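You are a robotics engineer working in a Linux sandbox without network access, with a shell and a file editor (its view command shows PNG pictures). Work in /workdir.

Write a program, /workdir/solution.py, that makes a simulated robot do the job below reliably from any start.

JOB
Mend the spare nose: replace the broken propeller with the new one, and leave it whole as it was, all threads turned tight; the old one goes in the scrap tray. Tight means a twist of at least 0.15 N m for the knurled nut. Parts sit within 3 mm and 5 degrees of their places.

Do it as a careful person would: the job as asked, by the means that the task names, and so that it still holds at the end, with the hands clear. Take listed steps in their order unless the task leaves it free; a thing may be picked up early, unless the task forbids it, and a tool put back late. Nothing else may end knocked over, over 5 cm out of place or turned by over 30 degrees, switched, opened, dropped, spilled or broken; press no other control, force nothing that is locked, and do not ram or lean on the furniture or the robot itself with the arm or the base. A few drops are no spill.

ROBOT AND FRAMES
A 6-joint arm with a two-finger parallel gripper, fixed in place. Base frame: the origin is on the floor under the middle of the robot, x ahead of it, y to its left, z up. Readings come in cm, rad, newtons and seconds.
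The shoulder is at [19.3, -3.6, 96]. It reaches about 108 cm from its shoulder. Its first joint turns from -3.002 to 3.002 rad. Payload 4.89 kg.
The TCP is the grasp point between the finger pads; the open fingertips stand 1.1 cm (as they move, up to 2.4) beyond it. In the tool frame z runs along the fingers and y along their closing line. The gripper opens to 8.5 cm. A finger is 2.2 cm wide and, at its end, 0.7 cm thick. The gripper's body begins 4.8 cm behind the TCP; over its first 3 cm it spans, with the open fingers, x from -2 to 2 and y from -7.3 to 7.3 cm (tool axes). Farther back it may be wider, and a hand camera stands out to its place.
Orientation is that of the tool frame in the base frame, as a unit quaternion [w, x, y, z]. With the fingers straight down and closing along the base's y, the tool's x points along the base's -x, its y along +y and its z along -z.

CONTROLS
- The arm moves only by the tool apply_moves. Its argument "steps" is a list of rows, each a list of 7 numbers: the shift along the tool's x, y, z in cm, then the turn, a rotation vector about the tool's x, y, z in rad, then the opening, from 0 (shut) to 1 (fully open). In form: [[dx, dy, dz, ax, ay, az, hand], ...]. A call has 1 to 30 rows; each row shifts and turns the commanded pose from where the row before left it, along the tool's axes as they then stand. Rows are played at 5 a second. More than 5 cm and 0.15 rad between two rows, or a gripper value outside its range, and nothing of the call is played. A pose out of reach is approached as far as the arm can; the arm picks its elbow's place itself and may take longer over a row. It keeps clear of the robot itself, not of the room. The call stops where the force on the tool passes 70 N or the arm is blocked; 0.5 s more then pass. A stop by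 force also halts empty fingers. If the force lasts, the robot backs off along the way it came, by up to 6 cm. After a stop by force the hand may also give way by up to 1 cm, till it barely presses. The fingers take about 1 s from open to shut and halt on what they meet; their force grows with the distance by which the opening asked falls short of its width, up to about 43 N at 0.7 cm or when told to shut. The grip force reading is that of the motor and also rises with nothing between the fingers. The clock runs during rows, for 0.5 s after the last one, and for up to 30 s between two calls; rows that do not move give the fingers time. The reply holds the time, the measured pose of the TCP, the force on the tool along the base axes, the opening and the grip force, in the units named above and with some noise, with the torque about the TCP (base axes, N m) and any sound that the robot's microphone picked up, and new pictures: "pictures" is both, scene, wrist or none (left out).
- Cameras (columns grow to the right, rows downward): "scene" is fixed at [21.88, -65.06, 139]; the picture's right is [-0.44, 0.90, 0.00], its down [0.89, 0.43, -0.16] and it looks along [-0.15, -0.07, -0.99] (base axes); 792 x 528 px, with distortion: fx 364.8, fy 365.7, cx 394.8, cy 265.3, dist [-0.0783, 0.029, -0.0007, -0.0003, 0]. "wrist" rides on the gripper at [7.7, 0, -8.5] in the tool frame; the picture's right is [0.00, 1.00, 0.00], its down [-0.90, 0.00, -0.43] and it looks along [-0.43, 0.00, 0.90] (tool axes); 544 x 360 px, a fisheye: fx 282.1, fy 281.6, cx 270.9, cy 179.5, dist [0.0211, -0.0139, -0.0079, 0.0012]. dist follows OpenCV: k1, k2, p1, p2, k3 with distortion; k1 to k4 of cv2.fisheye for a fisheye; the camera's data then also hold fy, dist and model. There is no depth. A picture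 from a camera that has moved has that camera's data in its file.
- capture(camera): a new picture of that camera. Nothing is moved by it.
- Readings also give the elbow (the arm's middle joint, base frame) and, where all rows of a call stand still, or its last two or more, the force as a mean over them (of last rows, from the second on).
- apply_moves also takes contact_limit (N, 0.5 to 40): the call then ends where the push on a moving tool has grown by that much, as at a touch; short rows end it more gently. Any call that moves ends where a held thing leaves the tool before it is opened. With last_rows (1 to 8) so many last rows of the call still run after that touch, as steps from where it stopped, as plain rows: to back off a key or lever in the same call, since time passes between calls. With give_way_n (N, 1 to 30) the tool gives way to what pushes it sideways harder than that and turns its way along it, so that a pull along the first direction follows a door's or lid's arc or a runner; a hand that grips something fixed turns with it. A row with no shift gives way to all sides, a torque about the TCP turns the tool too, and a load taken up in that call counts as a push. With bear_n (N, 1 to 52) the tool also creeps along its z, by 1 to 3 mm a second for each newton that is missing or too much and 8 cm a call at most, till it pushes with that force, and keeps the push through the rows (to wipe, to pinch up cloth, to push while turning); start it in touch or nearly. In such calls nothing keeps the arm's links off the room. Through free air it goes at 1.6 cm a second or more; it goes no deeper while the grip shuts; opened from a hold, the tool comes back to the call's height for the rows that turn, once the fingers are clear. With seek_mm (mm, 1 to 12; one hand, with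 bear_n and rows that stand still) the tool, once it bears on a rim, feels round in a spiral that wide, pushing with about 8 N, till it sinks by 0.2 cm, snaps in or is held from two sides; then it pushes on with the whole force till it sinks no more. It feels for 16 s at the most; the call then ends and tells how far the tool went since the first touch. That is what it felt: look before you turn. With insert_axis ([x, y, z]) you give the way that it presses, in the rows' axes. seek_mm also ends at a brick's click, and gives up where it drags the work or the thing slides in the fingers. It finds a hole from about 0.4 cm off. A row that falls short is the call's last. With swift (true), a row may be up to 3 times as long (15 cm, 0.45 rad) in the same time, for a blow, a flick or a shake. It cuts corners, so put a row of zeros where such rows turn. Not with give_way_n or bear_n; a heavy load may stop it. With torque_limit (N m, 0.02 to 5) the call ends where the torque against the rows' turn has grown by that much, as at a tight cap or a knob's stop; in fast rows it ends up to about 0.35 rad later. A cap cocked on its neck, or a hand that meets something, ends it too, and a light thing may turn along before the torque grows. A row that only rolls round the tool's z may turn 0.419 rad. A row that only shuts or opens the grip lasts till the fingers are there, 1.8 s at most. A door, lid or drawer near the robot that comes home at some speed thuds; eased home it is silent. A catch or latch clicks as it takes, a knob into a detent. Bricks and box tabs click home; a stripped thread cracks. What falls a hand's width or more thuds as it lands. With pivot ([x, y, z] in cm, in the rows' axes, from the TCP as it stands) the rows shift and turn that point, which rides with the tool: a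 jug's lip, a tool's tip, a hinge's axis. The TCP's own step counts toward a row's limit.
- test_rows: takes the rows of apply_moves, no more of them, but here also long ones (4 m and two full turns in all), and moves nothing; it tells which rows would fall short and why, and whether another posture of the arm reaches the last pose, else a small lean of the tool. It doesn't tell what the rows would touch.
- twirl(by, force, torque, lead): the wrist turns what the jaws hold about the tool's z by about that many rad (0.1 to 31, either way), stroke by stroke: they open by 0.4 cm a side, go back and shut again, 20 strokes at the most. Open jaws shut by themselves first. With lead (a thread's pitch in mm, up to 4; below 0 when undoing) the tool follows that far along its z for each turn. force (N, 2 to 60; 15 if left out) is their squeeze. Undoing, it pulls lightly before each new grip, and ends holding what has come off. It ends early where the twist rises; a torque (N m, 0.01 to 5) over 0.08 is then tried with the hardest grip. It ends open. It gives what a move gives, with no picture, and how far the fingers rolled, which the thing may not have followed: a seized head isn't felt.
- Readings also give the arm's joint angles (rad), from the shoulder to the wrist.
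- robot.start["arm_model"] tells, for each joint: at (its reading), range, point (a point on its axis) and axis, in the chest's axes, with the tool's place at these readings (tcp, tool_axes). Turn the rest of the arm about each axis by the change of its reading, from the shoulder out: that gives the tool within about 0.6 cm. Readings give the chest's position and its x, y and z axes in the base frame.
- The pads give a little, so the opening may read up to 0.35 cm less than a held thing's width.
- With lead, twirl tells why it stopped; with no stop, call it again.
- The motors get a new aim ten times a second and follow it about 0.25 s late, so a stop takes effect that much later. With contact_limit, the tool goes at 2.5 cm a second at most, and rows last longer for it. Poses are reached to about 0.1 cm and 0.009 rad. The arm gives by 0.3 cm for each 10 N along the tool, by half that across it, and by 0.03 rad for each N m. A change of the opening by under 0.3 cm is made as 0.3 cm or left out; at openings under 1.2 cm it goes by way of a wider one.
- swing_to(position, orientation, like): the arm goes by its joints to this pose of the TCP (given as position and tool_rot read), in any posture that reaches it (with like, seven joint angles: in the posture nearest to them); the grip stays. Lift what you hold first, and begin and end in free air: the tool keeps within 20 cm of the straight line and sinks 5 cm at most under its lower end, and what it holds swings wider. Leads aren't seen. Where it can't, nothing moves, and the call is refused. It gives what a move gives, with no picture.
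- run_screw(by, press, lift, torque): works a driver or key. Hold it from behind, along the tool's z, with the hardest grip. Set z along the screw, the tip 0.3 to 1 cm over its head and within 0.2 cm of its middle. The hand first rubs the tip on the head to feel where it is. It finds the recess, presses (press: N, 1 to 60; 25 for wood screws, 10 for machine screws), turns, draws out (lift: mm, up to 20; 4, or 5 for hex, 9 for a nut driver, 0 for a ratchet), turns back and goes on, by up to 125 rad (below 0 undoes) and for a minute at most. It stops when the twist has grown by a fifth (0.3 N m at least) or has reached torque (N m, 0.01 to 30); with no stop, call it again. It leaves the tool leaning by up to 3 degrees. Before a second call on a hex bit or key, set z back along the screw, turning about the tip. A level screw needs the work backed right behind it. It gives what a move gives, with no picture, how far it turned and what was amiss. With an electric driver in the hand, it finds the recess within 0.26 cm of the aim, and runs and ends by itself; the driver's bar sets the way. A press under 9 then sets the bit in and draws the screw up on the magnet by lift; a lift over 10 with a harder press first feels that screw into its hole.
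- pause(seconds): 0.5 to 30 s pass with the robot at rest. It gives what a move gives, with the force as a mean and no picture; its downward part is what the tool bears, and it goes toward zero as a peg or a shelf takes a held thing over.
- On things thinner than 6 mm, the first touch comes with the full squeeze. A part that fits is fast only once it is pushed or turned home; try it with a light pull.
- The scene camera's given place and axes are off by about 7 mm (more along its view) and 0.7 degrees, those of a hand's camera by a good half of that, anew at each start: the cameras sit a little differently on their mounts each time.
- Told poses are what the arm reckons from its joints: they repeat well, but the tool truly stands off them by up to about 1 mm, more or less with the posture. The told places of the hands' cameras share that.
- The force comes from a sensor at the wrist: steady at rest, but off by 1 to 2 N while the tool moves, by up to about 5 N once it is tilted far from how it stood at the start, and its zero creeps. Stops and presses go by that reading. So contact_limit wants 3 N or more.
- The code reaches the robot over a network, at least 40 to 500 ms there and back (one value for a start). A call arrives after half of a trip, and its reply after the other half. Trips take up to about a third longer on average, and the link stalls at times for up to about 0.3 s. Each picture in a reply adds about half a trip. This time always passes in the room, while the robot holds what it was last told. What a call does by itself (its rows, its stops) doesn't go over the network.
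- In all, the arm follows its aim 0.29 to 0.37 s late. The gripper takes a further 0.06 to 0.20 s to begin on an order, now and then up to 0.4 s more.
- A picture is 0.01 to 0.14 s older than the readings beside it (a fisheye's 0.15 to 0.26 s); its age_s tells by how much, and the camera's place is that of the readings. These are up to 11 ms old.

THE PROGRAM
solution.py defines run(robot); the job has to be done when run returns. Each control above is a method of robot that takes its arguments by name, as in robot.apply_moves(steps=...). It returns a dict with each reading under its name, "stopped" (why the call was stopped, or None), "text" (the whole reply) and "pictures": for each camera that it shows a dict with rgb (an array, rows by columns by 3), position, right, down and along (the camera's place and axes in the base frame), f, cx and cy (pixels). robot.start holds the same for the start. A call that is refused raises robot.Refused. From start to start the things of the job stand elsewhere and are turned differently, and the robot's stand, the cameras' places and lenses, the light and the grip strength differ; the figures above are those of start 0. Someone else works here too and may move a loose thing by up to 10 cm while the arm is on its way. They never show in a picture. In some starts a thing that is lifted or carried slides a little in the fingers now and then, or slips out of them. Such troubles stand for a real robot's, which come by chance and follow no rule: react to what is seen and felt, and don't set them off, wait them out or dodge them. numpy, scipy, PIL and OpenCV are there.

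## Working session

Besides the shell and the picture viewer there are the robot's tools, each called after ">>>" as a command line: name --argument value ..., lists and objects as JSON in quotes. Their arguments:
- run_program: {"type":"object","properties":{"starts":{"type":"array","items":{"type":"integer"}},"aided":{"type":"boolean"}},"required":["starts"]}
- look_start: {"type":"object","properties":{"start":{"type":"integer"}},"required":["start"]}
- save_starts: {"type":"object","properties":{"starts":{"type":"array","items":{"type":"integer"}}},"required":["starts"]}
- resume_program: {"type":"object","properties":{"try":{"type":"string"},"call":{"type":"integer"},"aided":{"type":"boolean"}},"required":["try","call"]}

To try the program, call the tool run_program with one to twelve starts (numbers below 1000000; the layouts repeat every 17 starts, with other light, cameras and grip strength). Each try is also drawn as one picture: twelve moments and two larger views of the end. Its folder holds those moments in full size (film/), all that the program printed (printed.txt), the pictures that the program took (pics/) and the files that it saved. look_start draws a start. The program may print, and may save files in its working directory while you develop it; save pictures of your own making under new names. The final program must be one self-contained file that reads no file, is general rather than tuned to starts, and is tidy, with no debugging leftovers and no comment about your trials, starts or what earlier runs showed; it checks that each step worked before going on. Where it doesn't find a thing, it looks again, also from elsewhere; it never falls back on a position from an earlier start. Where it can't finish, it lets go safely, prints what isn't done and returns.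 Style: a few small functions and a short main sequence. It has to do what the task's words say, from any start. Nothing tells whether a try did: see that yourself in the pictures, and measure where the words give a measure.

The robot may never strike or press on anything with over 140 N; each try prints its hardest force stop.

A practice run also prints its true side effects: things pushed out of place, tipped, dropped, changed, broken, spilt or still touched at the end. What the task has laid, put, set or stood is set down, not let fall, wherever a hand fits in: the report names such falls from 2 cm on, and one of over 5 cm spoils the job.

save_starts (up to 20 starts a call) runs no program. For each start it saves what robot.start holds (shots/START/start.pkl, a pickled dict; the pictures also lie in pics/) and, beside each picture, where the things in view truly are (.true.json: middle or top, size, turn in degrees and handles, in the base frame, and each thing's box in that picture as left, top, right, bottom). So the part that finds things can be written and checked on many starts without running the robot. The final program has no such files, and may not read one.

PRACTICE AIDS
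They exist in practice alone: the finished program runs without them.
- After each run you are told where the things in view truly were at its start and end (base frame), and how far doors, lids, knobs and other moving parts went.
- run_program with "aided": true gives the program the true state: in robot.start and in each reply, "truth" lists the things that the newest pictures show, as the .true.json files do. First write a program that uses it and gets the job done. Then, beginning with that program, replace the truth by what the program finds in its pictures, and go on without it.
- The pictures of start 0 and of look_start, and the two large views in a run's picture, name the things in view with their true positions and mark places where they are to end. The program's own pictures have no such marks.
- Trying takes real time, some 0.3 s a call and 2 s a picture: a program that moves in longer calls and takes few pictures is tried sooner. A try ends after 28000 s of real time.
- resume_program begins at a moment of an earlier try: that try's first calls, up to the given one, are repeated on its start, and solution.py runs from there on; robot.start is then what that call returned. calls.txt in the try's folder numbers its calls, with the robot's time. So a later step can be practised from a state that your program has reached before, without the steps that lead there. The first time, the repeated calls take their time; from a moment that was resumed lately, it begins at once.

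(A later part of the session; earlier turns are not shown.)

>>> run_program --starts '[102,103,104,105,106,107,108,109,110,111,112,113]' --aided true

```text
start 102: the program ran to its end; ended at 954 s after 275 calls; force stops 0; side effects: none; picture: runs/033_start102/film.png
truly, at the start (base frame, cm): new propeller middle [27.5, -64.3, 76.5], turned -45.0 degrees; spinner cone middle [20.4, -78.4, 86.8], turned -135.0 degrees; broken propeller middle [19.5, -79.4, 83.9], turned -135.0 degrees; scrap tray top [0.9, -84.6, 74.4], turned -109.0 degrees; scrap tray middle [0.9, -84.6, 75.3], turned -109.0 degrees
truly, at the end (base frame, cm): new propeller middle [20.4, -78.5, 83.9], turned -135.0 degrees; spinner cone middle [20.4, -78.4, 86.8], turned -136.0 degrees; broken propeller middle [-0.2, -84.6, 74.9], turned -18.0 degrees; scrap tray top [0.9, -84.6, 74.4], turned -109.0 degrees; red tape gun middle [37.2, -55.1, 76.9], turned -43.0 degrees; scrap tray middle [0.9, -84.6, 75.3], turned -109.0 degrees
truly, parts that move: brown carton right top flap turns from 90 (shut) to 0 (open) degrees: -0 at the start, -0 to -0 on the way, -0 at the end; brown carton right wall turns from 90 (shut) to 0 (open) degrees: 2 at the start, 2 to 2 on the way, 2 at the end; brown carton right bottom flap turns from 90 (shut) to 0 (open) degrees: -0 at the start, -0 to -0 on the way, -0 at the end; brown carton back wall turns from 90 (shut) to 0 (open) degrees: 178 at the start, 178 to 178 on the way, 178 at the end; brown carton back bottom flap turns from 90 (shut) to 0 (open) degrees: 0 at the start, 0 to 0 on the way, 0 at the end; brown carton back top flap turns from 90 (shut) to 0 (open) degrees: 0 at the start, 0 to 0 on the way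, 0 at the end
[272] The nose is mended.

start 103: the program ran to its end; ended at 813 s after 260 calls; force stops 0; side effects: none; picture: runs/033_start103/film.png
truly, at the start (base frame, cm): new propeller middle [31.0, -53.7, 76.5], turned -45.0 degrees; spinner cone middle [24.0, -67.8, 86.8], turned -135.0 degrees; broken propeller middle [23.0, -68.8, 83.9], turned -135.0 degrees; scrap tray top [9.8, -77.5, 74.4], turned -114.0 degrees; red tape gun middle [40.8, -44.4, 76.9], turned -43.0 degrees; propeller leaflet middle [43.2, -85.9, 87.3], turned -136.0 degrees
truly, at the end (base frame, cm): new propeller middle [24.0, -67.8, 83.9], turned -135.0 degrees; spinner cone middle [24.0, -67.8, 86.8], turned -135.0 degrees; broken propeller middle [9.1, -77.5, 74.9], turned -22.0 degrees; scrap tray top [9.8, -77.5, 74.4], turned -114.0 degrees; red tape gun middle [40.8, -44.4, 76.9], turned -43.0 degrees; scrap tray middle [9.8, -77.5, 75.3], turned -114.0 degrees; propeller leaflet middle [43.2, -85.9, 87.3], turned -136.0 degrees
truly, parts that move: brown carton right wall turns from 90 (shut) to 0 (open) degrees: 2 at the start, 2 to 2 on the way, 2 at the end; brown carton right top flap turns from 90 (shut) to 0 (open) degrees: -0 at the start, -0 to -0 on the way, -0 at the end; brown carton right bottom flap turns from 90 (shut) to 0 (open) degrees: -0 at the start, -0 to -0 on the way, -0 at the end; brown carton back wall turns from 90 (shut) to 0 (open) degrees: 178 at the start, 178 to 178 on the way, 178 at the end; brown carton back top flap turns from 90 (shut) to 0 (open) degrees: 0 at the start, 0 to 0 on the way, 0 at the end; brown carton back bottom flap turns from 90 (shut) to 0 (open) degrees: 0 at the start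, 0 to 0 on the way, 0 at the end
[257] The nose is mended.

start 104: the program ran to its end; ended at 894 s after 278 calls; force stops 0; side effects: none; picture: runs/033_start104/film.png
truly, at the start (base frame, cm): new propeller middle [59.9, -31.0, 76.5], turned 0.0 degrees; spinner cone middle [64.9, -46.0, 86.8], turned -90.0 degrees; broken propeller middle [64.9, -47.3, 83.9], turned -90.0 degrees; scrap tray top [62.9, -69.5, 74.4], turned -90.0 degrees; red tape gun middle [60.3, -17.6, 76.9], turned 2.0 degrees
truly, at the end (base frame, cm): new propeller middle [65.0, -46.0, 83.9], turned -90.0 degrees; spinner cone middle [64.9, -46.0, 86.8], turned -90.0 degrees; broken propeller middle [62.5, -69.9, 74.9], turned 2.0 degrees; scrap tray top [62.9, -69.5, 74.4], turned -90.0 degrees; red tape gun middle [60.3, -17.6, 76.9], turned 2.0 degrees; propeller leaflet middle [89.2, -51.0, 87.3], turned -95.0 degrees
truly, parts that move: brown carton right wall turns from 90 (shut) to 0 (open) degrees: 2 at the start, 2 to 2 on the way, 2 at the end; brown carton right top flap turns from 90 (shut) to 0 (open) degrees: -0 at the start, -0 to -0 on the way, -0 at the end; brown carton right bottom flap turns from 90 (shut) to 0 (open) degrees: -0 at the start, -0 to -0 on the way, -0 at the end; brown carton back wall turns from 90 (shut) to 0 (open) degrees: 178 at the start, 178 to 178 on the way, 178 at the end; brown carton back top flap turns from 90 (shut) to 0 (open) degrees: 0 at the start, 0 to 0 on the way, 0 at the end; brown carton back bottom flap turns from 90 (shut) to 0 (open) degrees: 0 at the start, 0 to 0 on the way, 0 at the end
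[275] The nose is mended.

start 105: the program ran to its end; ended at 853 s after 320 calls; force stops 0; side effects: none; picture: runs/033_start105/film.png
truly, at the start (base frame, cm): new propeller middle [27.5, -71.3, 76.5], turned -45.0 degrees; spinner cone middle [20.4, -85.5, 86.8], turned -135.0 degrees; broken propeller middle [19.5, -86.4, 83.9], turned -135.0 degrees; scrap tray top [-1.1, -94.4, 74.4], turned -124.0 degrees
truly, at the end (base frame, cm): new propeller middle [20.4, -85.5, 83.9], turned -135.0 degrees; spinner cone middle [20.4, -85.5, 86.8], turned -134.0 degrees; broken propeller middle [-2.1, -94.0, 74.9], turned -33.0 degrees; scrap tray top [-1.1, -94.4, 74.4], turned -124.0 degrees; red tape gun middle [37.2, -62.1, 76.9], turned -43.0 degrees; propeller leaflet middle [36.0, -103.8, 87.3], turned -133.0 degrees
truly, parts that move: brown carton right wall turns from 90 (shut) to 0 (open) degrees: 2 at the start, 2 to 2 on the way, 2 at the end; brown carton right top flap turns from 90 (shut) to 0 (open) degrees: -0 at the start, -0 to -0 on the way, -0 at the end; brown carton right bottom flap turns from 90 (shut) to 0 (open) degrees: -0 at the start, -0 to -0 on the way, -0 at the end; brown carton back wall turns from 90 (shut) to 0 (open) degrees: 178 at the start, 178 to 178 on the way, 178 at the end; brown carton back top flap turns from 90 (shut) to 0 (open) degrees: 0 at the start, 0 to 0 on the way, 0 at the end; brown carton back bottom flap turns from 90 (shut) to 0 (open) degrees: 0 at the start, 0 to 0 on the way, 0 at the end
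[316] The nose is mended.

start 106: the program ran to its end; ended at 948 s after 273 calls; force stops 0; side effects: none; picture: runs/033_start106/film.png
truly, at the start (base frame, cm): new propeller middle [59.9, -31.0, 76.5], turned 0.0 degrees; spinner cone middle [64.9, -46.0, 86.8], turned -90.0 degrees; broken propeller middle [64.9, -47.3, 83.9], turned -90.0 degrees; scrap tray top [62.8, -68.8, 74.4], turned -97.0 degrees; brown carton back wall middle [57.4, 4.3, 75.0], turned to 178.0 degrees (shut 90.0, open 0.0); brown carton back bottom flap middle [49.5, 4.3, 75.0], turned to 0.0 degrees (shut 90.0, open 0.0); brown carton right wall middle [57.4, 1.5, 74.4], turned to 2.0 degrees (shut 90.0, open 0.0); brown carton back top flap middle [65.3, 4.3, 75.0], turned to 0.0 degrees (shut 90.0, open 0.0); brown carton right bottom flap middle [49.9, 1.5, 74.4], turned to -0.0 degrees (shut 90.0, open 0.0); brown carton left wall middle [57.4, 20.5, 74.8], turned to 2.0 degrees (shut 90.0, open 0.0); brown carton front bottom flap middle [49.5, 17.8, 74.2], turned to 0.0 degrees (shut 90.0, open 0.0); brown carton left bottom flap middle [49.9, 20.5, 74.8], turned to 0.0 degrees (shut 90.0, open 0.0); brown carton front top flap middle [65.3, 17.8, 74.2], turned to 0.0 degrees (shut 90.0, open 0.0); brown carton left top flap middle [64.9, 20.5, 74.8], turned to 0.0 degrees (shut 90.0, open 0.0); red tape gun middle [60.3, -17.6, 76.9], turned 2.0 degrees; motor box middle [48.4, 34.5, 75.8], turned -6.0 degrees
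truly, at the end (base frame, cm): new propeller middle [64.9, -46.0, 83.9], turned -90.0 degrees; spinner cone middle [64.9, -46.0, 86.8], turned -90.0 degrees; broken propeller middle [61.8, -68.9, 74.9], turned -7.0 degrees; scrap tray top [62.8, -68.8, 74.4], turned -97.0 degrees; red tape gun middle [60.3, -17.6, 76.9], turned 2.0 degrees; propeller leaflet middle [89.2, -39.0, 87.3], turned -96.0 degrees
truly, parts that move: brown carton back wall turns from 90 (shut) to 0 (open) degrees: 178 at the start, 178 to 178 on the way, 178 at the end; brown carton back bottom flap turns from 90 (shut) to 0 (open) degrees: 0 at the start, 0 to 0 on the way, 0 at the end; brown carton right wall turns from 90 (shut) to 0 (open) degrees: 2 at the start, 2 to 2 on the way, 2 at the end; brown carton back top flap turns from 90 (shut) to 0 (open) degrees: 0 at the start, 0 to 0 on the way, 0 at the end; brown carton right bottom flap turns from 90 (shut) to 0 (open) degrees: -0 at the start, -0 to -0 on the way, -0 at the end; brown carton left wall turns from 90 (shut) to 0 (open) degrees: 2 at the start, 2 to 2 on the way, 2 at the end; brown carton front bottom flap turns from 90 (shut) to 0 (open) degrees: 0 at the start, 0 to 0 on the way, 0 at the end; brown carton left bottom flap turns from 90 (shut) to 0 (open) degrees: 0 at the start, 0 to 0 on the way, 0 at the end
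[270] The nose is mended.

start 107: the program ran to its end; ended at 1045 s after 312 calls; force stops 0; side effects: none; picture: runs/033_start107/film.png
truly, at the start (base frame, cm): new propeller middle [31.0, -53.7, 76.5], turned -45.0 degrees; spinner cone middle [24.0, -67.8, 86.8], turned -135.0 degrees; broken propeller middle [23.0, -68.8, 83.9], turned -135.0 degrees; scrap tray top [6.9, -82.3, 74.4], turned -107.0 degrees
truly, at the end (base frame, cm): new propeller middle [23.9, -67.8, 83.9], turned -135.0 degrees; spinner cone middle [24.0, -67.8, 86.8], turned -148.0 degrees; broken propeller middle [5.9, -82.5, 74.9], turned -17.0 degrees; scrap tray top [6.9, -82.3, 74.4], turned -107.0 degrees; red tape gun middle [40.8, -44.4, 76.9], turned -43.0 degrees; propeller leaflet middle [39.7, -86.8, 87.3], turned -138.0 degrees
truly, parts that move: brown carton back wall turns from 90 (shut) to 0 (open) degrees: 178 at the start, 178 to 178 on the way, 178 at the end; brown carton back bottom flap turns from 90 (shut) to 0 (open) degrees: 0 at the start, 0 to 0 on the way, 0 at the end; brown carton back top flap turns from 90 (shut) to 0 (open) degrees: 0 at the start, 0 to 0 on the way, 0 at the end; brown carton left wall turns from 90 (shut) to 0 (open) degrees: 2 at the start, 2 to 2 on the way, 2 at the end; brown carton front bottom flap turns from 90 (shut) to 0 (open) degrees: 0 at the start, 0 to 0 on the way, 0 at the end; brown carton left bottom flap turns from 90 (shut) to 0 (open) degrees: 0 at the start, 0 to 0 on the way, 0 at the end; brown carton right wall turns from 90 (shut) to 0 (open) degrees: 2 at the start, 2 to 2 on the way, 2 at the end; brown carton right top flap turns from 90 (shut) to 0 (open) degrees: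 -0 at the start, -0 to -0 on the way, -0 at the end
[150] new propeller: it slipped out of the fingers
[175] new propeller: it does not go down the shaft
[309] The nose is mended.

start 108: the program ran to its end; ended at 861 s after 329 calls; force stops 0; side effects: none; picture: runs/033_start108/film.png
truly, at the start (base frame, cm): new propeller middle [27.5, -71.4, 76.5], turned -45.0 degrees; spinner cone middle [20.4, -85.5, 86.8], turned -135.0 degrees; broken propeller middle [19.5, -86.4, 83.9], turned -135.0 degrees; scrap tray top [12.5, -96.4, 74.4], turned -127.0 degrees; red tape gun middle [37.2, -62.1, 76.9], turned -43.0 degrees; brown carton back bottom flap middle [45.1, -39.1, 75.0], turned to 0.0 degrees (shut 90.0, open 0.0); brown carton back wall middle [50.7, -44.7, 75.0], turned to 178.0 degrees (shut 90.0, open 0.0); brown carton back top flap middle [56.3, -50.3, 75.0], turned to 0.0 degrees (shut 90.0, open 0.0)
truly, at the end (base frame, cm): new propeller middle [20.5, -85.5, 83.9], turned -135.0 degrees; spinner cone middle [20.4, -85.5, 86.8], turned -134.0 degrees; broken propeller middle [11.8, -96.2, 74.9], turned -36.0 degrees; scrap tray top [12.5, -96.4, 74.4], turned -127.0 degrees; red tape gun middle [37.2, -62.1, 76.9], turned -43.0 degrees; scrap tray middle [12.5, -96.4, 75.3], turned -127.0 degrees
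truly, parts that move: brown carton back bottom flap turns from 90 (shut) to 0 (open) degrees: 0 at the start, 0 to 0 on the way, 0 at the end; brown carton back wall turns from 90 (shut) to 0 (open) degrees: 178 at the start, 178 to 178 on the way, 178 at the end; brown carton back top flap turns from 90 (shut) to 0 (open) degrees: 0 at the start, 0 to 0 on the way, 0 at the end; brown carton right top flap turns from 90 (shut) to 0 (open) degrees: -0 at the start, -0 to -0 on the way, -0 at the end; brown carton right wall turns from 90 (shut) to 0 (open) degrees: 2 at the start, 2 to 2 on the way, 2 at the end; brown carton right bottom flap turns from 90 (shut) to 0 (open) degrees: -0 at the start, -0 to -0 on the way, -0 at the end
[325] The nose is mended.

start 109: the program ran to its end; ended at 910 s after 224 calls; force stops 0; side effects: none; picture: runs/033_start109/film.png
truly, at the start (base frame, cm): new propeller middle [54.9, -26.0, 76.5], turned 0.0 degrees; spinner cone middle [59.9, -41.0, 86.8], turned -90.0 degrees; broken propeller middle [59.9, -42.3, 83.9], turned -90.0 degrees; scrap tray top [49.5, -59.1, 74.4], turned -87.0 degrees
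truly, at the end (base frame, cm): new propeller middle [59.9, -41.0, 83.9], turned -90.0 degrees; spinner cone middle [59.9, -41.0, 86.8], turned -90.0 degrees; broken propeller middle [49.0, -59.4, 74.9], turned 4.0 degrees; scrap tray top [49.5, -59.1, 74.4], turned -87.0 degrees; red tape gun middle [55.3, -12.6, 76.9], turned 2.0 degrees; scrap tray middle [49.5, -59.1, 75.3], turned -87.0 degrees
truly, parts that move: brown carton right top flap turns from 90 (shut) to 0 (open) degrees: -0 at the start, -0 to -0 on the way, -0 at the end; brown carton right wall turns from 90 (shut) to 0 (open) degrees: 2 at the start, 2 to 2 on the way, 2 at the end; brown carton right bottom flap turns from 90 (shut) to 0 (open) degrees: -0 at the start, -0 to -0 on the way, -0 at the end; brown carton back wall turns from 90 (shut) to 0 (open) degrees: 178 at the start, 178 to 178 on the way, 178 at the end; brown carton back top flap turns from 90 (shut) to 0 (open) degrees: 0 at the start, 0 to 0 on the way, 0 at the end; brown carton back bottom flap turns from 90 (shut) to 0 (open) degrees: 0 at the start, 0 to 0 on the way, 0 at the end
[221] The nose is mended.

start 110: the program ran to its end; ended at 1387 s after 448 calls; force stops 0; side effects: none; picture: runs/033_start110/film.png
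truly, at the start (base frame, cm): new propeller middle [59.9, -31.0, 76.5], turned 0.0 degrees; spinner cone middle [64.9, -46.0, 86.8], turned -90.0 degrees; broken propeller middle [64.9, -47.4, 83.9], turned -90.0 degrees; scrap tray top [63.7, -67.8, 74.4], turned -89.0 degrees
truly, at the end (base frame, cm): new propeller middle [64.9, -45.9, 83.9], turned -90.0 degrees; knurled nut middle [64.9, -46.0, 85.6], turned 89.0 degrees; spinner cone middle [50.6, -50.9, 76.5], turned 160.0 degrees; broken propeller middle [63.0, -68.1, 74.9], turned 1.0 degrees; scrap tray top [63.7, -67.8, 74.4], turned -89.0 degrees; red tape gun middle [60.3, -17.6, 76.9], turned 2.0 degrees
truly, parts that move: brown carton right wall turns from 90 (shut) to 0 (open) degrees: 2 at the start, 2 to 2 on the way, 2 at the end; brown carton right top flap turns from 90 (shut) to 0 (open) degrees: -0 at the start, -0 to -0 on the way, -0 at the end; brown carton right bottom flap turns from 90 (shut) to 0 (open) degrees: -0 at the start, -0 to -0 on the way, -0 at the end; brown carton back wall turns from 90 (shut) to 0 (open) degrees: 178 at the start, 178 to 178 on the way, 178 at the end; brown carton back top flap turns from 90 (shut) to 0 (open) degrees: 0 at the start, 0 to 0 on the way, 0 at the end; brown carton back bottom flap turns from 90 (shut) to 0 (open) degrees: 0 at the start, 0 to 0 on the way, 0 at the end
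[248] spinner cone: it slipped out of the fingers
[269] spinner cone: something is in the way
[291] spinner cone: it slipped out of the fingers
[312] spinner cone: something is in the way
[315] spinner cone: it slipped out of the fingers
[340] spinner cone: it slipped out of the fingers
[361] spinner cone: something is in the way
[386] spinner cone: something is in the way
[411] spinner cone: something is in the way
[436] spinner cone: something is in the way
[436] Stopped: gave up on the spinner cone. Not done: snap the cone on

start 111: the program ran to its end; ended at 862 s after 315 calls; force stops 0; side effects: none; picture: runs/033_start111/film.png
truly, at the start (base frame, cm): new propeller middle [27.5, -71.3, 76.5], turned -45.0 degrees; spinner cone middle [20.4, -85.5, 86.8], turned -135.0 degrees; broken propeller middle [19.5, -86.4, 83.9], turned -135.0 degrees; scrap tray top [1.2, -92.2, 74.4], turned -120.0 degrees; brown carton right bottom flap middle [43.4, -41.3, 74.4], turned to -0.0 degrees (shut 90.0, open 0.0); brown carton back bottom flap middle [45.1, -39.1, 75.0], turned to 0.0 degrees (shut 90.0, open 0.0)
truly, at the end (base frame, cm): new propeller middle [20.4, -85.5, 83.9], turned -135.0 degrees; spinner cone middle [20.4, -85.5, 86.8], turned -135.0 degrees; broken propeller middle [0.2, -91.8, 74.9], turned -30.0 degrees; red tape gun middle [37.2, -62.1, 76.9], turned -43.0 degrees; scrap tray middle [1.2, -92.2, 75.3], turned -120.0 degrees
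truly, parts that move: brown carton right bottom flap turns from 90 (shut) to 0 (open) degrees: -0 at the start, -0 to -0 on the way, -0 at the end; brown carton back bottom flap turns from 90 (shut) to 0 (open) degrees: 0 at the start, 0 to 0 on the way, 0 at the end; brown carton right wall turns from 90 (shut) to 0 (open) degrees: 2 at the start, 2 to 2 on the way, 2 at the end; brown carton right top flap turns from 90 (shut) to 0 (open) degrees: -0 at the start, -0 to -0 on the way, -0 at the end; brown carton back wall turns from 90 (shut) to 0 (open) degrees: 178 at the start, 178 to 178 on the way, 178 at the end; brown carton back top flap turns from 90 (shut) to 0 (open) degrees: 0 at the start, 0 to 0 on the way, 0 at the end
[311] The nose is mended.

start 112: the program ran to its end; ended at 874 s after 260 calls; force stops 0; side effects: none; picture: runs/033_start112/film.png
truly, at the start (base frame, cm): new propeller middle [34.6, -57.2, 76.5], turned -45.0 degrees; spinner cone middle [27.5, -71.3, 86.8], turned -135.0 degrees; broken propeller middle [26.6, -72.3, 83.9], turned -135.0 degrees; scrap tray top [9.9, -75.3, 74.4], turned -144.0 degrees; red tape gun middle [44.3, -48.0, 76.9], turned -43.0 degrees; scrap tray middle [9.9, -75.3, 75.3], turned -144.0 degrees; propeller leaflet middle [49.0, -85.8, 87.3], turned -139.0 degrees
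truly, at the end (base frame, cm): new propeller middle [27.5, -71.3, 83.9], turned -135.0 degrees; spinner cone middle [27.5, -71.3, 86.8], turned -136.0 degrees; broken propeller middle [9.1, -74.7, 74.9], turned -53.0 degrees; scrap tray top [9.9, -75.3, 74.4], turned -144.0 degrees; red tape gun middle [44.3, -48.0, 76.9], turned -43.0 degrees; scrap tray middle [9.9, -75.3, 75.3], turned -144.0 degrees; propeller leaflet middle [49.0, -85.8, 87.3], turned -139.0 degrees
truly, parts that move: brown carton right wall turns from 90 (shut) to 0 (open) degrees: 2 at the start, 2 to 2 on the way, 2 at the end; brown carton right top flap turns from 90 (shut) to 0 (open) degrees: -0 at the start, -0 to -0 on the way, -0 at the end; brown carton right bottom flap turns from 90 (shut) to 0 (open) degrees: -0 at the start, -0 to -0 on the way, -0 at the end; brown carton back wall turns from 90 (shut) to 0 (open) degrees: 178 at the start, 178 to 178 on the way, 178 at the end; brown carton back top flap turns from 90 (shut) to 0 (open) degrees: 0 at the start, 0 to 0 on the way, 0 at the end; brown carton back bottom flap turns from 90 (shut) to 0 (open) degrees: 0 at the start, 0 to 0 on the way, 0 at the end
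[257] The nose is mended.

start 113: the program ran to its end; ended at 838 s after 299 calls; force stops 0; side effects: none; picture: runs/033_start113/film.png
truly, at the start (base frame, cm): new propeller middle [31.0, -67.8, 76.5], turned -45.0 degrees; spinner cone middle [24.0, -82.0, 86.8], turned -135.0 degrees; broken propeller middle [23.0, -82.9, 83.9], turned -135.0 degrees; scrap tray top [4.9, -90.6, 74.4], turned -124.0 degrees; brown carton back bottom flap middle [48.6, -35.5, 75.0], turned to 0.0 degrees (shut 90.0, open 0.0)
truly, at the end (base frame, cm): new propeller middle [23.9, -81.9, 83.9], turned -135.0 degrees; spinner cone middle [24.0, -82.0, 86.8], turned -135.0 degrees; broken propeller middle [4.1, -90.3, 74.9], turned -33.0 degrees; scrap tray top [4.9, -90.6, 74.4], turned -124.0 degrees; red tape gun middle [40.8, -58.6, 76.9], turned -43.0 degrees; scrap tray middle [4.9, -90.6, 75.3], turned -124.0 degrees
truly, parts that move: brown carton back bottom flap turns from 90 (shut) to 0 (open) degrees: 0 at the start, 0 to 0 on the way, 0 at the end; brown carton right wall turns from 90 (shut) to 0 (open) degrees: 2 at the start, 2 to 2 on the way, 2 at the end; brown carton right top flap turns from 90 (shut) to 0 (open) degrees: -0 at the start, -0 to -0 on the way, -0 at the end; brown carton right bottom flap turns from 90 (shut) to 0 (open) degrees: -0 at the start, -0 to -0 on the way, -0 at the end; brown carton back wall turns from 90 (shut) to 0 (open) degrees: 178 at the start, 178 to 178 on the way, 178 at the end; brown carton back top flap turns from 90 (shut) to 0 (open) degrees: 0 at the start, 0 to 0 on the way, 0 at the end
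[295] The nose is mended.
```

```bash
cd /workdir/runs/033_start110; grep -n "#23[0-9] " log.txt | head -1; awk '/#236 /{f=1} f' log.txt | cut -c1-230 | head -170
```

```text
244:  #230 apply 813.7 [64.9, -45.9, 92.95] [-0.8, 0.5, 0.5] -0.06 3.6 q7 0.8 
```

View /workdir/runs/033_start110/film.png

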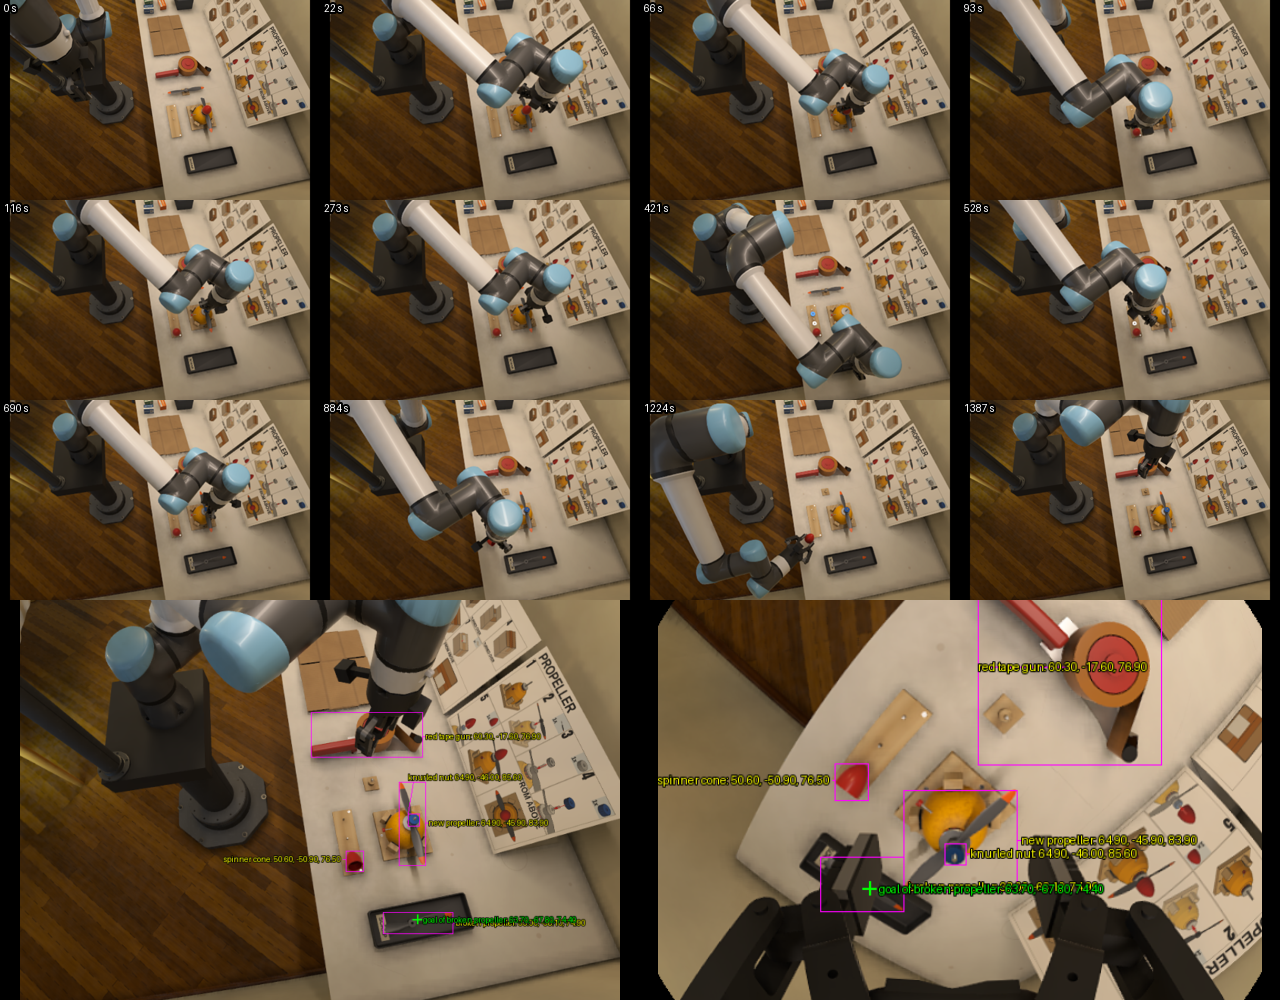

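```bash
cd /workdir/runs/033_start110; sed -n '244,400p' log.txt | cut -c1-210
```

```text
  #230 apply 813.7 [64.9, -45.9, 92.95] [-0.8, 0.5, 0.5] -0.06 3.6 q7 0.8 
SIGHT knurled nut [ 64.93 -45.94  85.11] 
  #232 apply 818.7 [64.91, -45.88, 92.95] [-0.6, 0.3, 0.6] -0.04 8.49 q7 -1.6 
  pic 28
  #235 apply 825.1 [64.91, -45.92, 92.96] [-0.4, 0.3, -0.1] -0.05 8.49 q7 1.6 
  pic 29
 -> sight [ 64.94 -46.03  85.14] [0. 0. 0.]
    truth [64.9, -46.0, 85.6] [85.1, 86.1] 89.0 0
SIGHT spinner cone [ 50.44 -52.19  74.73] 
  #237 apply 830.8 [50.39, -52.19, 92.95] [-0.8, 0.8, 0.6] -0.04 8.49 q7 -1.6 
  pic 30
  #239 apply 836.9 [50.41, -52.2, 92.95] [-1.6, 0.2, -0.6] -0.04 8.49 q7 1.5 
  pic 31
 -> sight [ 50.49 -52.19  74.87] [0. 0. 0.]
    truth [50.5, -52.1, 77.1] [74.8, 79.3] -90.0 0
FIT_SHAPE ['red' '1.85' '4.25' '3' '2.08' '1.0' '1.1'] [ 50.49 -52.19  76.27] 
 -> fit_shape (array([ 50.47, -52.18,  74.73]), np.float64(0.0), 0)
GRASP spinner cone [ 50.49 -52.19  74.87] [-1.57  0.  ] 0.0 {'feel': False}
  #241 apply 839.4 [50.41, -52.2, 92.95] [-1.5, 0.1, -0.6] -0.04 5.49 q7 1.5 
  #242 apply 842.2 [50.5, -52.2, 93.03] [-0.8, 0.0, -0.1] -0.03 5.49 q7 0.5 
  #243 apply 846.6 [50.53, -52.22, 85.15] [-1.1, -0.1, 0.2] -0.04 5.49 q7 0.5 {'contact_limit': 5}
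  #244 apply 850.1 [50.48, -52.21, 79.3] [-1.0, 0.9, 0.5] -0.03 5.49 q7 0.5 {'contact_limit': 5}
  #245 apply 853.4 [50.38, -52.17, 77.73] [-0.4, 0.5, 1.3] -0.02 5.49 q7 0.5 {'contact_limit': 4}
  #246 apply 855.7 [50.38, -52.17, 77.75] [-0.4, 0.7, 1.4] -0.01 3.99 q7 0.5 
FIT spinner cone {'proud': 0.15}
  #247 apply 858.7 [50.4, -52.14, 81.69] [-1.2, 1.1, -0.3] -0.06 3.99 q7 0.5 
  #248 apply 860.5 [50.36, -52.21, 91.2] [-0.2, 0.9, -0.4] -0.04 0.45 q7 0.5  heard: thud stopped in row 6: the held thing left the tool; the commanded pose is now the measured one
PRINT spinner cone: it slipped out of the fingers
  #249 apply 862.8 [50.37, -52.22, 91.23] [-0.7, 0.7, -0.2] -0.04 1.68 q7 0.5 
  #250 apply 865.8 [50.39, -52.24, 95.24] [-0.9, 0.5, 0.7] -0.05 1.68 q7 0.5 
  #251 apply 867.1 [50.28, -52.19, 93.02] [-0.6, 0.2, 0.3] -0.01 1.68 q7 0.5 
SIGHT spinner cone [ 50.36 -52.21  74.01] 
  #252 apply 871.5 [50.36, -52.23, 93.01] [-0.9, 0.0, -0.2] -0.02 8.52 q7 -1.6 
  pic 32
  #254 apply 877.6 [47.24, -56.09, 93.04] [-0.9, 0.9, -0.2] -0.03 8.52 q7 1.5 
  pic 33
  #256 apply 883.8 [47.21, -56.05, 93.02] [-1.0, 0.1, 0.1] -0.03 8.52 q7 -1.6 
  pic 34
 -> sight [ 47.17 -56.1   74.67] [0. 0. 0.]
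    truth [46.6, -55.6, 75.7] [72.3, 79.2] 179.0 119
FIT_SHAPE ['red' '1.85' '4.25' '3' '2.08' '1.0' '1.1'] [ 47.17 -56.1   76.07] 
 -> fit_shape (array([ 48.07, -57.06,  76.81]), np.float64(-0.8124374903237578), 2.08)
BEST_STANCE spinner cone {'liked': 0.45}
 -> best_stance (np.float64(-0.8124374903237578), 0.45)
GRASP spinner cone [ 47.47 -56.42  74.93] [-0.81  0.45] 
  #259 apply 886.7 [47.21, -56.05, 93.03] [-1.1, 0.0, -0.1] -0.03 5.43 q7 -1.6 
  #260 apply 889.8 [44.93, -53.69, 92.99] [-0.9, 0.3, 0.0] -0.04 5.43 q7 -0.3 
  #261 apply 894.4 [44.93, -53.68, 84.82] [-1.3, 0.3, 0.0] -0.02 5.43 q7 -0.4 {'contact_limit': 5}
  #262 apply 898.2 [46.73, -55.62, 79.44] [-1.2, 0.1, -0.6] -0.03 5.43 q7 -0.3 {'contact_limit': 5}
  #263 apply 901.5 [47.12, -56.11, 78.05] [-0.8, 0.7, -0.3] -0.05 5.43 q7 -0.3 {'contact_limit': 4}
  #264 apply 903.7 [47.12, -56.11, 78.06] [-1.2, 0.5, 0.1] -0.04 3.96 q7 -0.3 
  #265 apply 906.6 [45.92, -54.86, 81.63] [-1.2, 1.1, -0.7] -0.08 3.96 q7 -0.3 
  #266 apply 908.8 [45.85, -54.81, 91.18] [-1.4, 0.3, 0.2] -0.06 3.96 q7 -0.3 
LOWER [ 51.59 -51.39  76.61] 
  #268 apply 912.8 [44.69, -56.21, 91.21] [-0.6, 0.6, -0.8] -0.04 3.96 q7 1.4 
  #269 apply 917.7 [44.65, -56.21, 82.19] [-2.3, -0.9, 2.8] -0.12 3.96 q7 0.8 {'contact_limit': 5}
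PRINT spinner cone: something is in the way
PARK spinner cone 
LOWER [ 50.44 -52.19  74.73] 
  #270 apply 920.7 [41.86, -58.18, 84.34] [-1.7, -1.8, 3.2] 0.02 3.96 q7 0.7 
  #271 apply 923.4 [41.82, -58.22, 91.32] [-0.7, 0.9, -0.6] -0.04 3.96 q7 1.3 
  #272 apply 925.9 [50.37, -49.12, 91.28] [-0.9, 0.1, -0.4] -0.02 3.96 q7 0.5 
  #273 apply 929.8 [50.39, -49.05, 84.74] [-1.2, 0.9, -0.4] 0.02 3.96 q7 0.6 {'contact_limit': 5}
  #274 apply 933.6 [50.49, -51.83, 79.36] [-0.2, 0.7, -0.9] -0.05 3.96 q7 0.6 {'contact_limit': 5}
  #275 apply 935.5 [50.47, -51.86, 78.87] [-1.0, 0.8, -0.5] 0.01 3.96 q7 0.6 {'contact_limit': 4}
  #276 apply 937.4 [50.47, -51.85, 78.87] [-1.0, 0.9, -0.7] 0.01 5.13 q7 0.6 
  #277 apply 940.3 [50.43, -50.05, 82.46] [-0.6, 0.9, -2.0] -0.03 5.13 q7 0.6 
  #278 apply 942.2 [50.4, -50.03, 92.97] [-1.1, 0.4, 0.2] -0.04 5.13 q7 0.5 
SIGHT spinner cone [ 50.44 -52.19  74.73] 
  #279 apply 946.6 [50.45, -52.27, 92.96] [-0.7, 0.6, 0.8] -0.04 8.52 q7 -1.6 
  pic 35
  #281 apply 952.7 [50.47, -52.23, 92.99] [-1.0, 0.2, -0.2] -0.03 8.52 q7 1.5 
  pic 36
 -> sight [ 50.62 -51.82  75.46] [0. 0. 0.]
    truth [50.6, -51.1, 76.5] [73.1, 79.9] 131.0 119
FIT_SHAPE ['red' '1.85' '4.25' '3' '2.08' '1.0' '1.1'] [ 50.62 -51.82  76.86] 
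 -> fit_shape (array([ 50.62, -53.11,  77.56]), np.float64(4.699463208963875), 2.08)
BEST_STANCE spinner cone {'liked': 0.45}
 -> best_stance (np.float64(4.699463208963875), 0.45)
GRASP spinner cone [ 50.63 -52.24  75.67] [4.7  0.45] 
  #284 apply 955.4 [50.47, -52.23, 92.99] [-0.7, 0.0, 0.0] -0.03 5.43 q7 1.5 
  #285 apply 958.1 [50.68, -48.51, 92.95] [-1.6, 0.6, -0.4] -0.03 5.43 q7 0.6 
  #286 apply 962.2 [50.63, -48.55, 85.53] [-1.4, 0.9, -1.5] 0.03 5.43 q7 0.6 {'contact_limit': 5}
  #287 apply 965.9 [50.61, -51.19, 80.15] [-0.5, 0.7, -0.7] -0.04 5.43 q7 0.6 {'contact_limit': 5}
  #288 apply 969.2 [50.64, -51.74, 78.67] [-0.8, 1.0, -0.7] 0.0 5.43 q7 0.6 {'contact_limit': 4}
  #289 apply 971.1 [50.64, -51.74, 78.67] [-0.7, 1.1, -0.8] 0.0 3.99 q7 0.6 
  #290 apply 974.0 [50.69, -50.04, 82.32] [-0.4, 1.1, -2.0] -0.07 3.99 q7 0.6 
  #291 apply 975.8 [50.72, -49.94, 90.04] [-1.4, 0.8, -0.4] -0.04 0.0 q7 0.6  stopped in row 5: the held thing left the tool; the commanded pose is now the measured one
PRINT spinner cone: it slipped out of the fingers
  #292 apply 977.7 [50.71, -49.95, 90.05] [-1.0, 0.6, -0.3] -0.05 1.2 q7 0.6 
  #293 apply 980.6 [50.73, -49.75, 94.06] [-0.9, 1.0, -1.0] -0.06 1.2 q7 0.6 
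  #294 apply 981.9 [50.68, -49.73, 92.98] [-1.9, 0.4, 0.2] -0.02 1.2 q7 0.5 
SIGHT spinner cone [ 50.72 -49.94  74.01] 
  #295 apply 986.2 [50.71, -49.87, 93.0] [-0.6, -0.2, 0.0] -0.03 8.52 q7 -1.6 
  pic 37
  #297 apply 992.4 [51.06, -53.14, 92.97] [-1.0, 0.1, 0.6] -0.04 8.52 q7 1.5 
  pic 38
  #299 apply 998.5 [51.09, -53.15, 92.99] [-1.5, 0.9, 0.0] -0.04 8.52 q7 -1.6 
  pic 39
 -> sight [ 50.64 -53.16  75.4 ] [0. 0. 0.]
    truth [50.6, -52.4, 76.5] [73.2, 79.8] 122.0 119
FIT_SHAPE ['red' '1.85' '4.25' '3' '2.08' '1.0' '1.1'] [ 50.64 -53.16  76.8 ] 
 -> fit_shape (array([ 50.58, -54.46,  77.57]), np.float64(4.675586393380041), 2.08)
BEST_STANCE spinner cone {'liked': 0.45}
 -> best_stance (np.float64(4.675586393380041), 0.25)
GRASP spinner cone [ 50.62 -53.59  75.68] [4.68 0.25] 
  #302 apply 1001.3 [51.09, -53.15, 93.0] [-1.5, 0.8, -0.2] -0.04 5.43 q7 -1.6 
  #303 apply 1005.6 [50.61, -51.73, 92.92] [-1.1, 0.2, 0.8] -0.03 5.43 q7 0.6 
  #304 apply 1009.5 [50.63, -51.74, 86.04] [-0.4, 0.9, -0.1] -0.04 5.43 q7 0.6 {'contact_limit': 5}
  #305 apply 1013.3 [50.52, -53.24, 80.15] [-0.4, 0.9, -0.7] -0.03 5.43 q7 0.6 {'contact_limit': 5}
  #306 apply 1016.5 [50.66, -53.66, 78.68] [-0.9, 0.6, 0.1] -0.02 5.43 q7 0.6 {'contact_limit': 4}
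  #307 apply 1018.6 [50.65, -53.66, 78.68] [-1.0, 0.6, 0.5] -0.02 3.93 q7 0.6 
  #308 apply 1021.6 [50.7, -52.59, 82.57] [-1.1, 0.9, -1.5] -0.02 3.93 q7 0.6 
  #309 apply 1023.7 [50.66, -52.64, 91.13] [-1.0, 0.8, -0.2] -0.07 3.93 q7 0.6 
LOWER [ 51.56 -51.41  76.33] 
  #311 apply 1026.5 [44.72, -56.15, 91.26] [-0.9, 0.2, 0.1] -0.03 3.93 q7 1.4 
  #312 apply 1032.0 [44.66, -56.15, 81.23] [-1.6, -3.1, 3.7] 0.18 3.93 q7 0.7 {'contact_limit': 5}
PRINT spinner cone: something is in the way
PARK spinner cone 
LOWER [ 50.44 -52.19  74.73] 
  #313 apply 1034.9 [41.73, -58.14, 83.05] [-1.0, -2.1, 2.5] 0.1 3.93 q7 0.7 
  #314 apply 1037.7 [41.71, -58.16, 91.3] [-0.6, -0.5, -0.5] -0.05 3.93 q7 1.3 
  #315 apply 1040.2 [50.38, -50.78, 91.23] [-0.8, 0.3, 0.1] -0.03 0.39 q7 0.5  heard: thud stopped in row 8: the held thing left the tool; the commanded pose is now the measured one
PRINT spinner cone: it slipped out of the fingers
  #316 apply 1041.9 [50.38, -50.78, 91.23] [-0.9, 0.2, -0.1] -0.03 1.59 q7 0.5 
  #317 apply 1044.8 [50.37, -50.76, 95.19] [-0.9, 0.8, 0.0] -0.05 1.59 q7 0.5 
  #318 apply 1046.1 [50.36, -50.76, 93.03] [-0.7, 0.2, 0.8] -0.02 1.59 q7 0.5 
SIGHT spinner cone [ 50.38 -50.78  74.01] 
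  #319 apply 1050.4 [50.36, -50.76, 93.03] [-1.1, 0.7, 1.0] -0.02 8.52 q7 -1.6 
  pic 40
  #321 apply 1056.5 [50.35, -50.78, 93.02] [-0.4, -0.4, -0.6] -0.04 8.52 q7 1.5 
  pic 41
    truth [52.6, -33.5, 75.7] [72.1, 79.3] -172.0 119
  #323 apply 1061.2 [56.82, -37.01, 106.01] [-1.5, 0.0, -0.2] -0.04 8.52 q7 -0.4 
  pic 42
SIGHT spinner cone [ 52.22 -32.93  74.71] 
  #325 apply 1064.5 [52.22, -32.89, 93.04] [-0.2, 0.2, 0.4] -0.01 8.52 q7 -1.6 
  pic 43
  #327 apply 1070.6 [52.19, -32.94, 93.01] [-0.2, 0.3, 0.6] -0.01 8.52 q7 1.5 
  pic 44
 -> sight [ 52.19 -32.92  74.82] [0. 0. 0.]
    truth [52.6, -33.5, 75.7] [72.1, 79.3] -172.0 119
FIT_SHAPE ['red' '1.85' '4.25' '3' '2.08' '1.0' '1.1'] [ 52.19 -32.92  76.22] 
 -> fit_shape (array([ 51.46, -31.82,  76.9 ]), np.float64(2.1581820479091474), 2.08)
BEST_STANCE spinner cone {'liked': 0.45}
 -> best_stance (np.float64(2.1581820479091474), 0.45)
GRASP spinner cone [ 51.95 -32.55  75.01] [2.16 0.45] 
  #330 apply 1073.3 [52.2, -32.93, 93.0] [-0.2, 0.3, 0.7] -0.01 5.43 q7 1.5 
  #331 apply 1080.3 [53.85, -35.35, 93.03] [-1.0, 0.7, 0.6] -0.04 5.43 q7 -2.6 
  #332 apply 1082.0 [53.98, -35.63, 93.04] [-1.1, 0.8, 0.6] -0.03 5.43 q7 -3.0 
  #333 apply 1086.6 [54.06, -35.62, 84.87] [-0.6, 0.0, 0.3] -0.03 5.43 q7 -3.0 {'contact_limit': 5}
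  #334 apply 1090.3 [52.55, -33.49, 79.44] [-0.3, -0.2, 1.6] 0.0 5.4 q7 -3.0 {'contact_limit': 5}
  #335 apply 1093.6 [52.24, -32.95, 78.26] [-1.3, 0.5, 1.7] -0.04 5.4 q7 -3.0 {'contact_limit': 4}
  #336 apply 1095.7 [52.2, -32.93, 78.26] [-0.6, 0.1, 0.8] -0.02 3.87 q7 -3.0 
  #337 apply 1098.6 [53.16, -34.39, 81.87] [-0.4, -0.1, 0.8] -0.03 3.87 q7 -3.0 
  #338 apply 1100.7 [53.11, -34.36, 91.27] [-0.7, 1.2, -0.5] -0.05 3.87 q7 -3.0 
LOWER [ 51.59 -51.39  76.61] 
```

```bash
cd /workdir/runs/033_start110; sed -n '400,620p' log.txt | grep -E "PRINT|truth|best_stance|stopped|LOWER" | cut -c1-190; echo; cd ../033_start107; awk '/#146 /{f=1} /#200 /{f=0} f' log.txt | cut -c1-200
```

```text
LOWER [ 51.59 -51.39  76.61] 
  #340 apply 1102.9 [52.38, -37.85, 91.17] [-0.2, 1.0, 0.5] -0.03 0.0 q7 -2.3  heard: thud stopped in row 6: the held thing left the tool; the commanded pose is now the measured one
PRINT spinner cone: it slipped out of the fingers
    truth [54.7, -39.9, 75.7] [72.1, 79.3] 129.0 121
 -> best_stance (np.float64(4.41583108543921), 0)
LOWER [ 51.47 -51.48  76.  ] 
PRINT spinner cone: something is in the way
LOWER [ 50.44 -52.19  74.73] 
    truth [50.2, -51.1, 76.5] [72.9, 80.0] 154.0 119
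 -> best_stance (np.float64(4.613839292475897), 0.45)
LOWER [ 51.59 -51.39  76.61] 
PRINT spinner cone: something is in the way
LOWER [ 50.44 -52.19  74.73] 
    truth [50.4, -50.9, 76.5] [73.0, 80.0] 161.0 119
 -> best_stance (np.float64(4.70259743074149), 0.45)
LOWER [ 51.59 -51.39  76.61] 
PRINT spinner cone: something is in the way
LOWER [ 50.44 -52.19  74.73] 
    truth [50.3, -50.9, 76.5] [72.9, 80.1] 157.0 119
 -> best_stance (np.float64(4.651345217114804), 0.45)
LOWER [ 51.59 -51.39  76.61] 
PRINT spinner cone: something is in the way
PRINT Stopped: gave up on the spinner cone. Not done: snap the cone on
LOWER [ 50.44 -52.19  74.73] 

  #146 apply 483.1 [31.1, -53.8, 78.56] [-0.6, -0.6, 1.1] 0.02 1.87 q7 -0.6 
FIT new propeller 
  #147 apply 486.0 [31.09, -53.8, 82.51] [-0.7, -0.2, 0.1] -0.01 1.87 q7 -0.6 
  #148 apply 488.2 [31.1, -53.84, 91.2] [-0.2, -0.5, -0.1] 0.0 1.87 q7 -0.6 
  #150 apply 490.3 [28.51, -60.19, 91.19] [-0.4, -0.3, 0.2] 0.01 0.0 q7 0.1  heard: thud stopped in row 6: the held thing left the tool; the commanded pose is now the measured one
PRINT new propeller: it slipped out of the fingers
  #151 apply 492.2 [28.51, -60.19, 91.18] [-0.4, -0.2, 0.2] 0.0 1.2 q7 0.1 
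  #152 apply 495.1 [28.54, -60.18, 95.18] [-0.8, 0.2, 0.1] 0.0 1.2 q7 0.1 
  #153 apply 496.4 [28.53, -60.2, 93.09] [-0.4, -0.2, 0.4] 0.0 1.2 q7 0.1 
SIGHT new propeller [ 28.51 -60.19  74.03] 
  #154 apply 499.9 [28.53, -60.21, 93.04] [0.1, -0.3, -0.3] 0.01 8.52 q7 -1.6 
  pic 22
  #156 apply 506.0 [28.52, -60.22, 93.07] [-0.7, -0.7, 0.7] 0.0 8.52 q7 1.5 
  pic 23
 -> sight [ 29.23 -57.83  73.92] [ 6.87 -5.92 -0.04]
    truth [29.2, -57.7, 74.5] [74.0, 75.0] -41.0 0
BEST_STANCE new propeller 
 -> best_stance (np.float64(-0.7114752271519929), 0)
GRASP new propeller [ 29.23 -57.83  73.92] [-0.71  0.  ] -0.004292032803443175 {'feel': np.True_}
  #159 apply 509.0 [28.52, -60.22, 93.07] [-0.7, -0.4, 0.8] 0.0 3.43 q7 1.5 
  #160 apply 513.3 [29.21, -57.76, 93.07] [-1.1, -0.7, 0.8] -0.02 3.43 q7 -0.7 
  #161 apply 518.2 [29.2, -57.77, 83.92] [-0.4, 0.0, -0.3] 0.0 3.43 q7 -0.7 {'contact_limit': 5}
  #162 apply 521.8 [29.2, -57.8, 77.93] [-1.1, -0.6, 0.6] 0.02 3.43 q7 -0.7 {'contact_limit': 5}
  #163 apply 524.5 [29.22, -57.83, 76.95] [0.0, -0.4, 1.2] 0.01 3.43 q7 -0.7 {'contact_limit': 4}
  #164 apply 525.8 [29.22, -57.83, 77.14] [-0.4, 0.2, 0.4] 0.01 3.43 q7 -0.7 
  #165 apply 527.9 [29.21, -57.83, 77.14] [-0.4, 0.0, 0.6] 0.0 1.87 q7 -0.7 
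FIT new propeller 
  #166 apply 530.8 [29.19, -57.78, 81.18] [0.0, -0.8, -0.5] 0.01 1.87 q7 -0.7 
  #167 apply 533.1 [29.24, -57.8, 91.16] [-0.2, -0.1, -0.1] -0.01 1.87 q7 -0.7 
  #169 apply 536.9 [24.0, -67.75, 91.35] [0.2, -0.2, 0.2] 0.01 1.87 q7 0.9 
  #171 apply 538.5 [24.05, -67.89, 91.23] [0.5, 0.0, 0.0] 0.0 1.87 q7 0.9 {'contact_limit': 5}
  #172 apply 540.0 [24.04, -67.78, 90.57] [0.1, -0.1, 0.7] 0.02 1.87 q7 0.8 {'contact_limit': 5}
  #173 apply 542.1 [23.96, -67.81, 90.06] [-1.5, -1.7, 1.2] 0.02 1.87 q7 0.8 {'contact_limit': 4}
  #174 apply 547.2 [23.95, -67.88, 86.55] [-0.8, -0.2, 1.6] 0.03 1.87 q7 0.8 {'bear_n': 6, 'seek_mm': 4} the tool went since the first touch: [-0.01, -0.01, -3.43] stopped in row 3: it sank and bears 
  #175 apply 553.1 [23.85, -67.98, 86.56] [-0.8, 1.5, 0.2] 0.0 1.87 q7 0.8 {'bear_n': 6, 'seek_mm': 8} the tool went since the first touch: [-0.06, -0.11, 0.01] stopped in row 3: it sank and bears aga
PRINT new propeller: it does not go down the shaft
PARK new propeller 
LOWER [ 11.91 -51.77  73.91] 
  #176 apply 556.0 [23.93, -68.08, 90.48] [-0.2, 0.0, 0.0] 0.0 1.87 q7 0.8 
  #178 apply 557.5 [23.84, -68.1, 91.27] [-0.5, -0.3, -0.2] -0.02 1.87 q7 0.8 
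  #179 apply 560.8 [11.94, -51.73, 91.28] [-0.6, -1.1, 0.5] 0.01 1.87 q7 0.6 
  #180 apply 565.0 [11.94, -51.7, 83.91] [-0.8, -0.3, 0.5] 0.03 1.87 q7 0.6 {'contact_limit': 5}
  #181 apply 568.4 [11.92, -51.75, 77.99] [-0.9, 0.0, 0.2] 0.0 1.87 q7 0.6 {'contact_limit': 5}
  #182 apply 571.0 [11.9, -51.73, 77.15] [0.4, -0.6, 1.5] 0.0 1.87 q7 0.6 {'contact_limit': 4}
  #183 apply 573.0 [11.91, -51.73, 77.15] [0.4, -0.5, 0.9] 0.01 3.12 q7 0.6 
  #184 apply 575.8 [11.92, -51.75, 81.13] [-1.1, -0.1, 0.4] 0.0 3.12 q7 0.6 
  #185 apply 577.5 [11.83, -51.66, 93.08] [-0.6, 0.1, -0.8] -0.01 3.12 q7 0.6 
SIGHT new propeller [ 11.91 -51.77  73.91] 
  #186 apply 582.0 [11.96, -51.84, 93.06] [-0.5, -0.2, -0.4] -0.01 8.52 q7 -1.7 
  pic 24
  #188 apply 588.1 [11.96, -51.82, 93.05] [0.0, -0.7, 1.2] 0.0 8.52 q7 1.5 
  pic 25
 -> sight [ 11.99 -51.78  73.8 ] [6.43 6.45 0.02]
    truth [11.9, -51.6, 74.5] [74.0, 75.0] -135.0 0
GRASP new propeller [ 11.99 -51.78  73.8 ] [-2.35  0.  ] -0.0025639698116631487 {'feel': np.True_}
  #190 apply 591.2 [11.96, -51.82, 93.05] [0.1, -0.8, 1.2] 0.0 3.43 q7 1.5 
  #191 apply 593.7 [11.97, -51.81, 93.05] [-0.8, -0.8, 0.6] 0.0 3.43 q7 0.6 
  #192 apply 598.6 [11.94, -51.77, 83.95] [-0.6, -0.9, 0.4] 0.0 3.43 q7 0.6 {'contact_limit': 5}
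  #193 apply 602.3 [11.95, -51.78, 77.84] [-0.3, 0.2, 0.1] 0.01 3.43 q7 0.6 {'contact_limit': 5}
  #194 apply 605.5 [11.94, -51.81, 76.53] [-0.3, -1.1, 0.7] -0.02 3.43 q7 0.6 {'contact_limit': 4}
  #195 apply 606.9 [11.94, -51.8, 76.75] [-0.7, -0.8, 0.2] -0.01 3.43 q7 0.6 
  #196 apply 609.0 [11.94, -51.8, 76.75] [-0.6, -0.8, 0.3] -0.02 1.87 q7 0.6 
FIT new propeller 
  #197 apply 611.9 [11.92, -51.77, 80.79] [-0.7, -0.1, -0.3] -0.01 1.87 q7 0.6 
  #198 apply 614.2 [11.96, -51.78, 91.22] [0.1, -0.2, 0.1] -0.01 1.87 q7 0.6 
```

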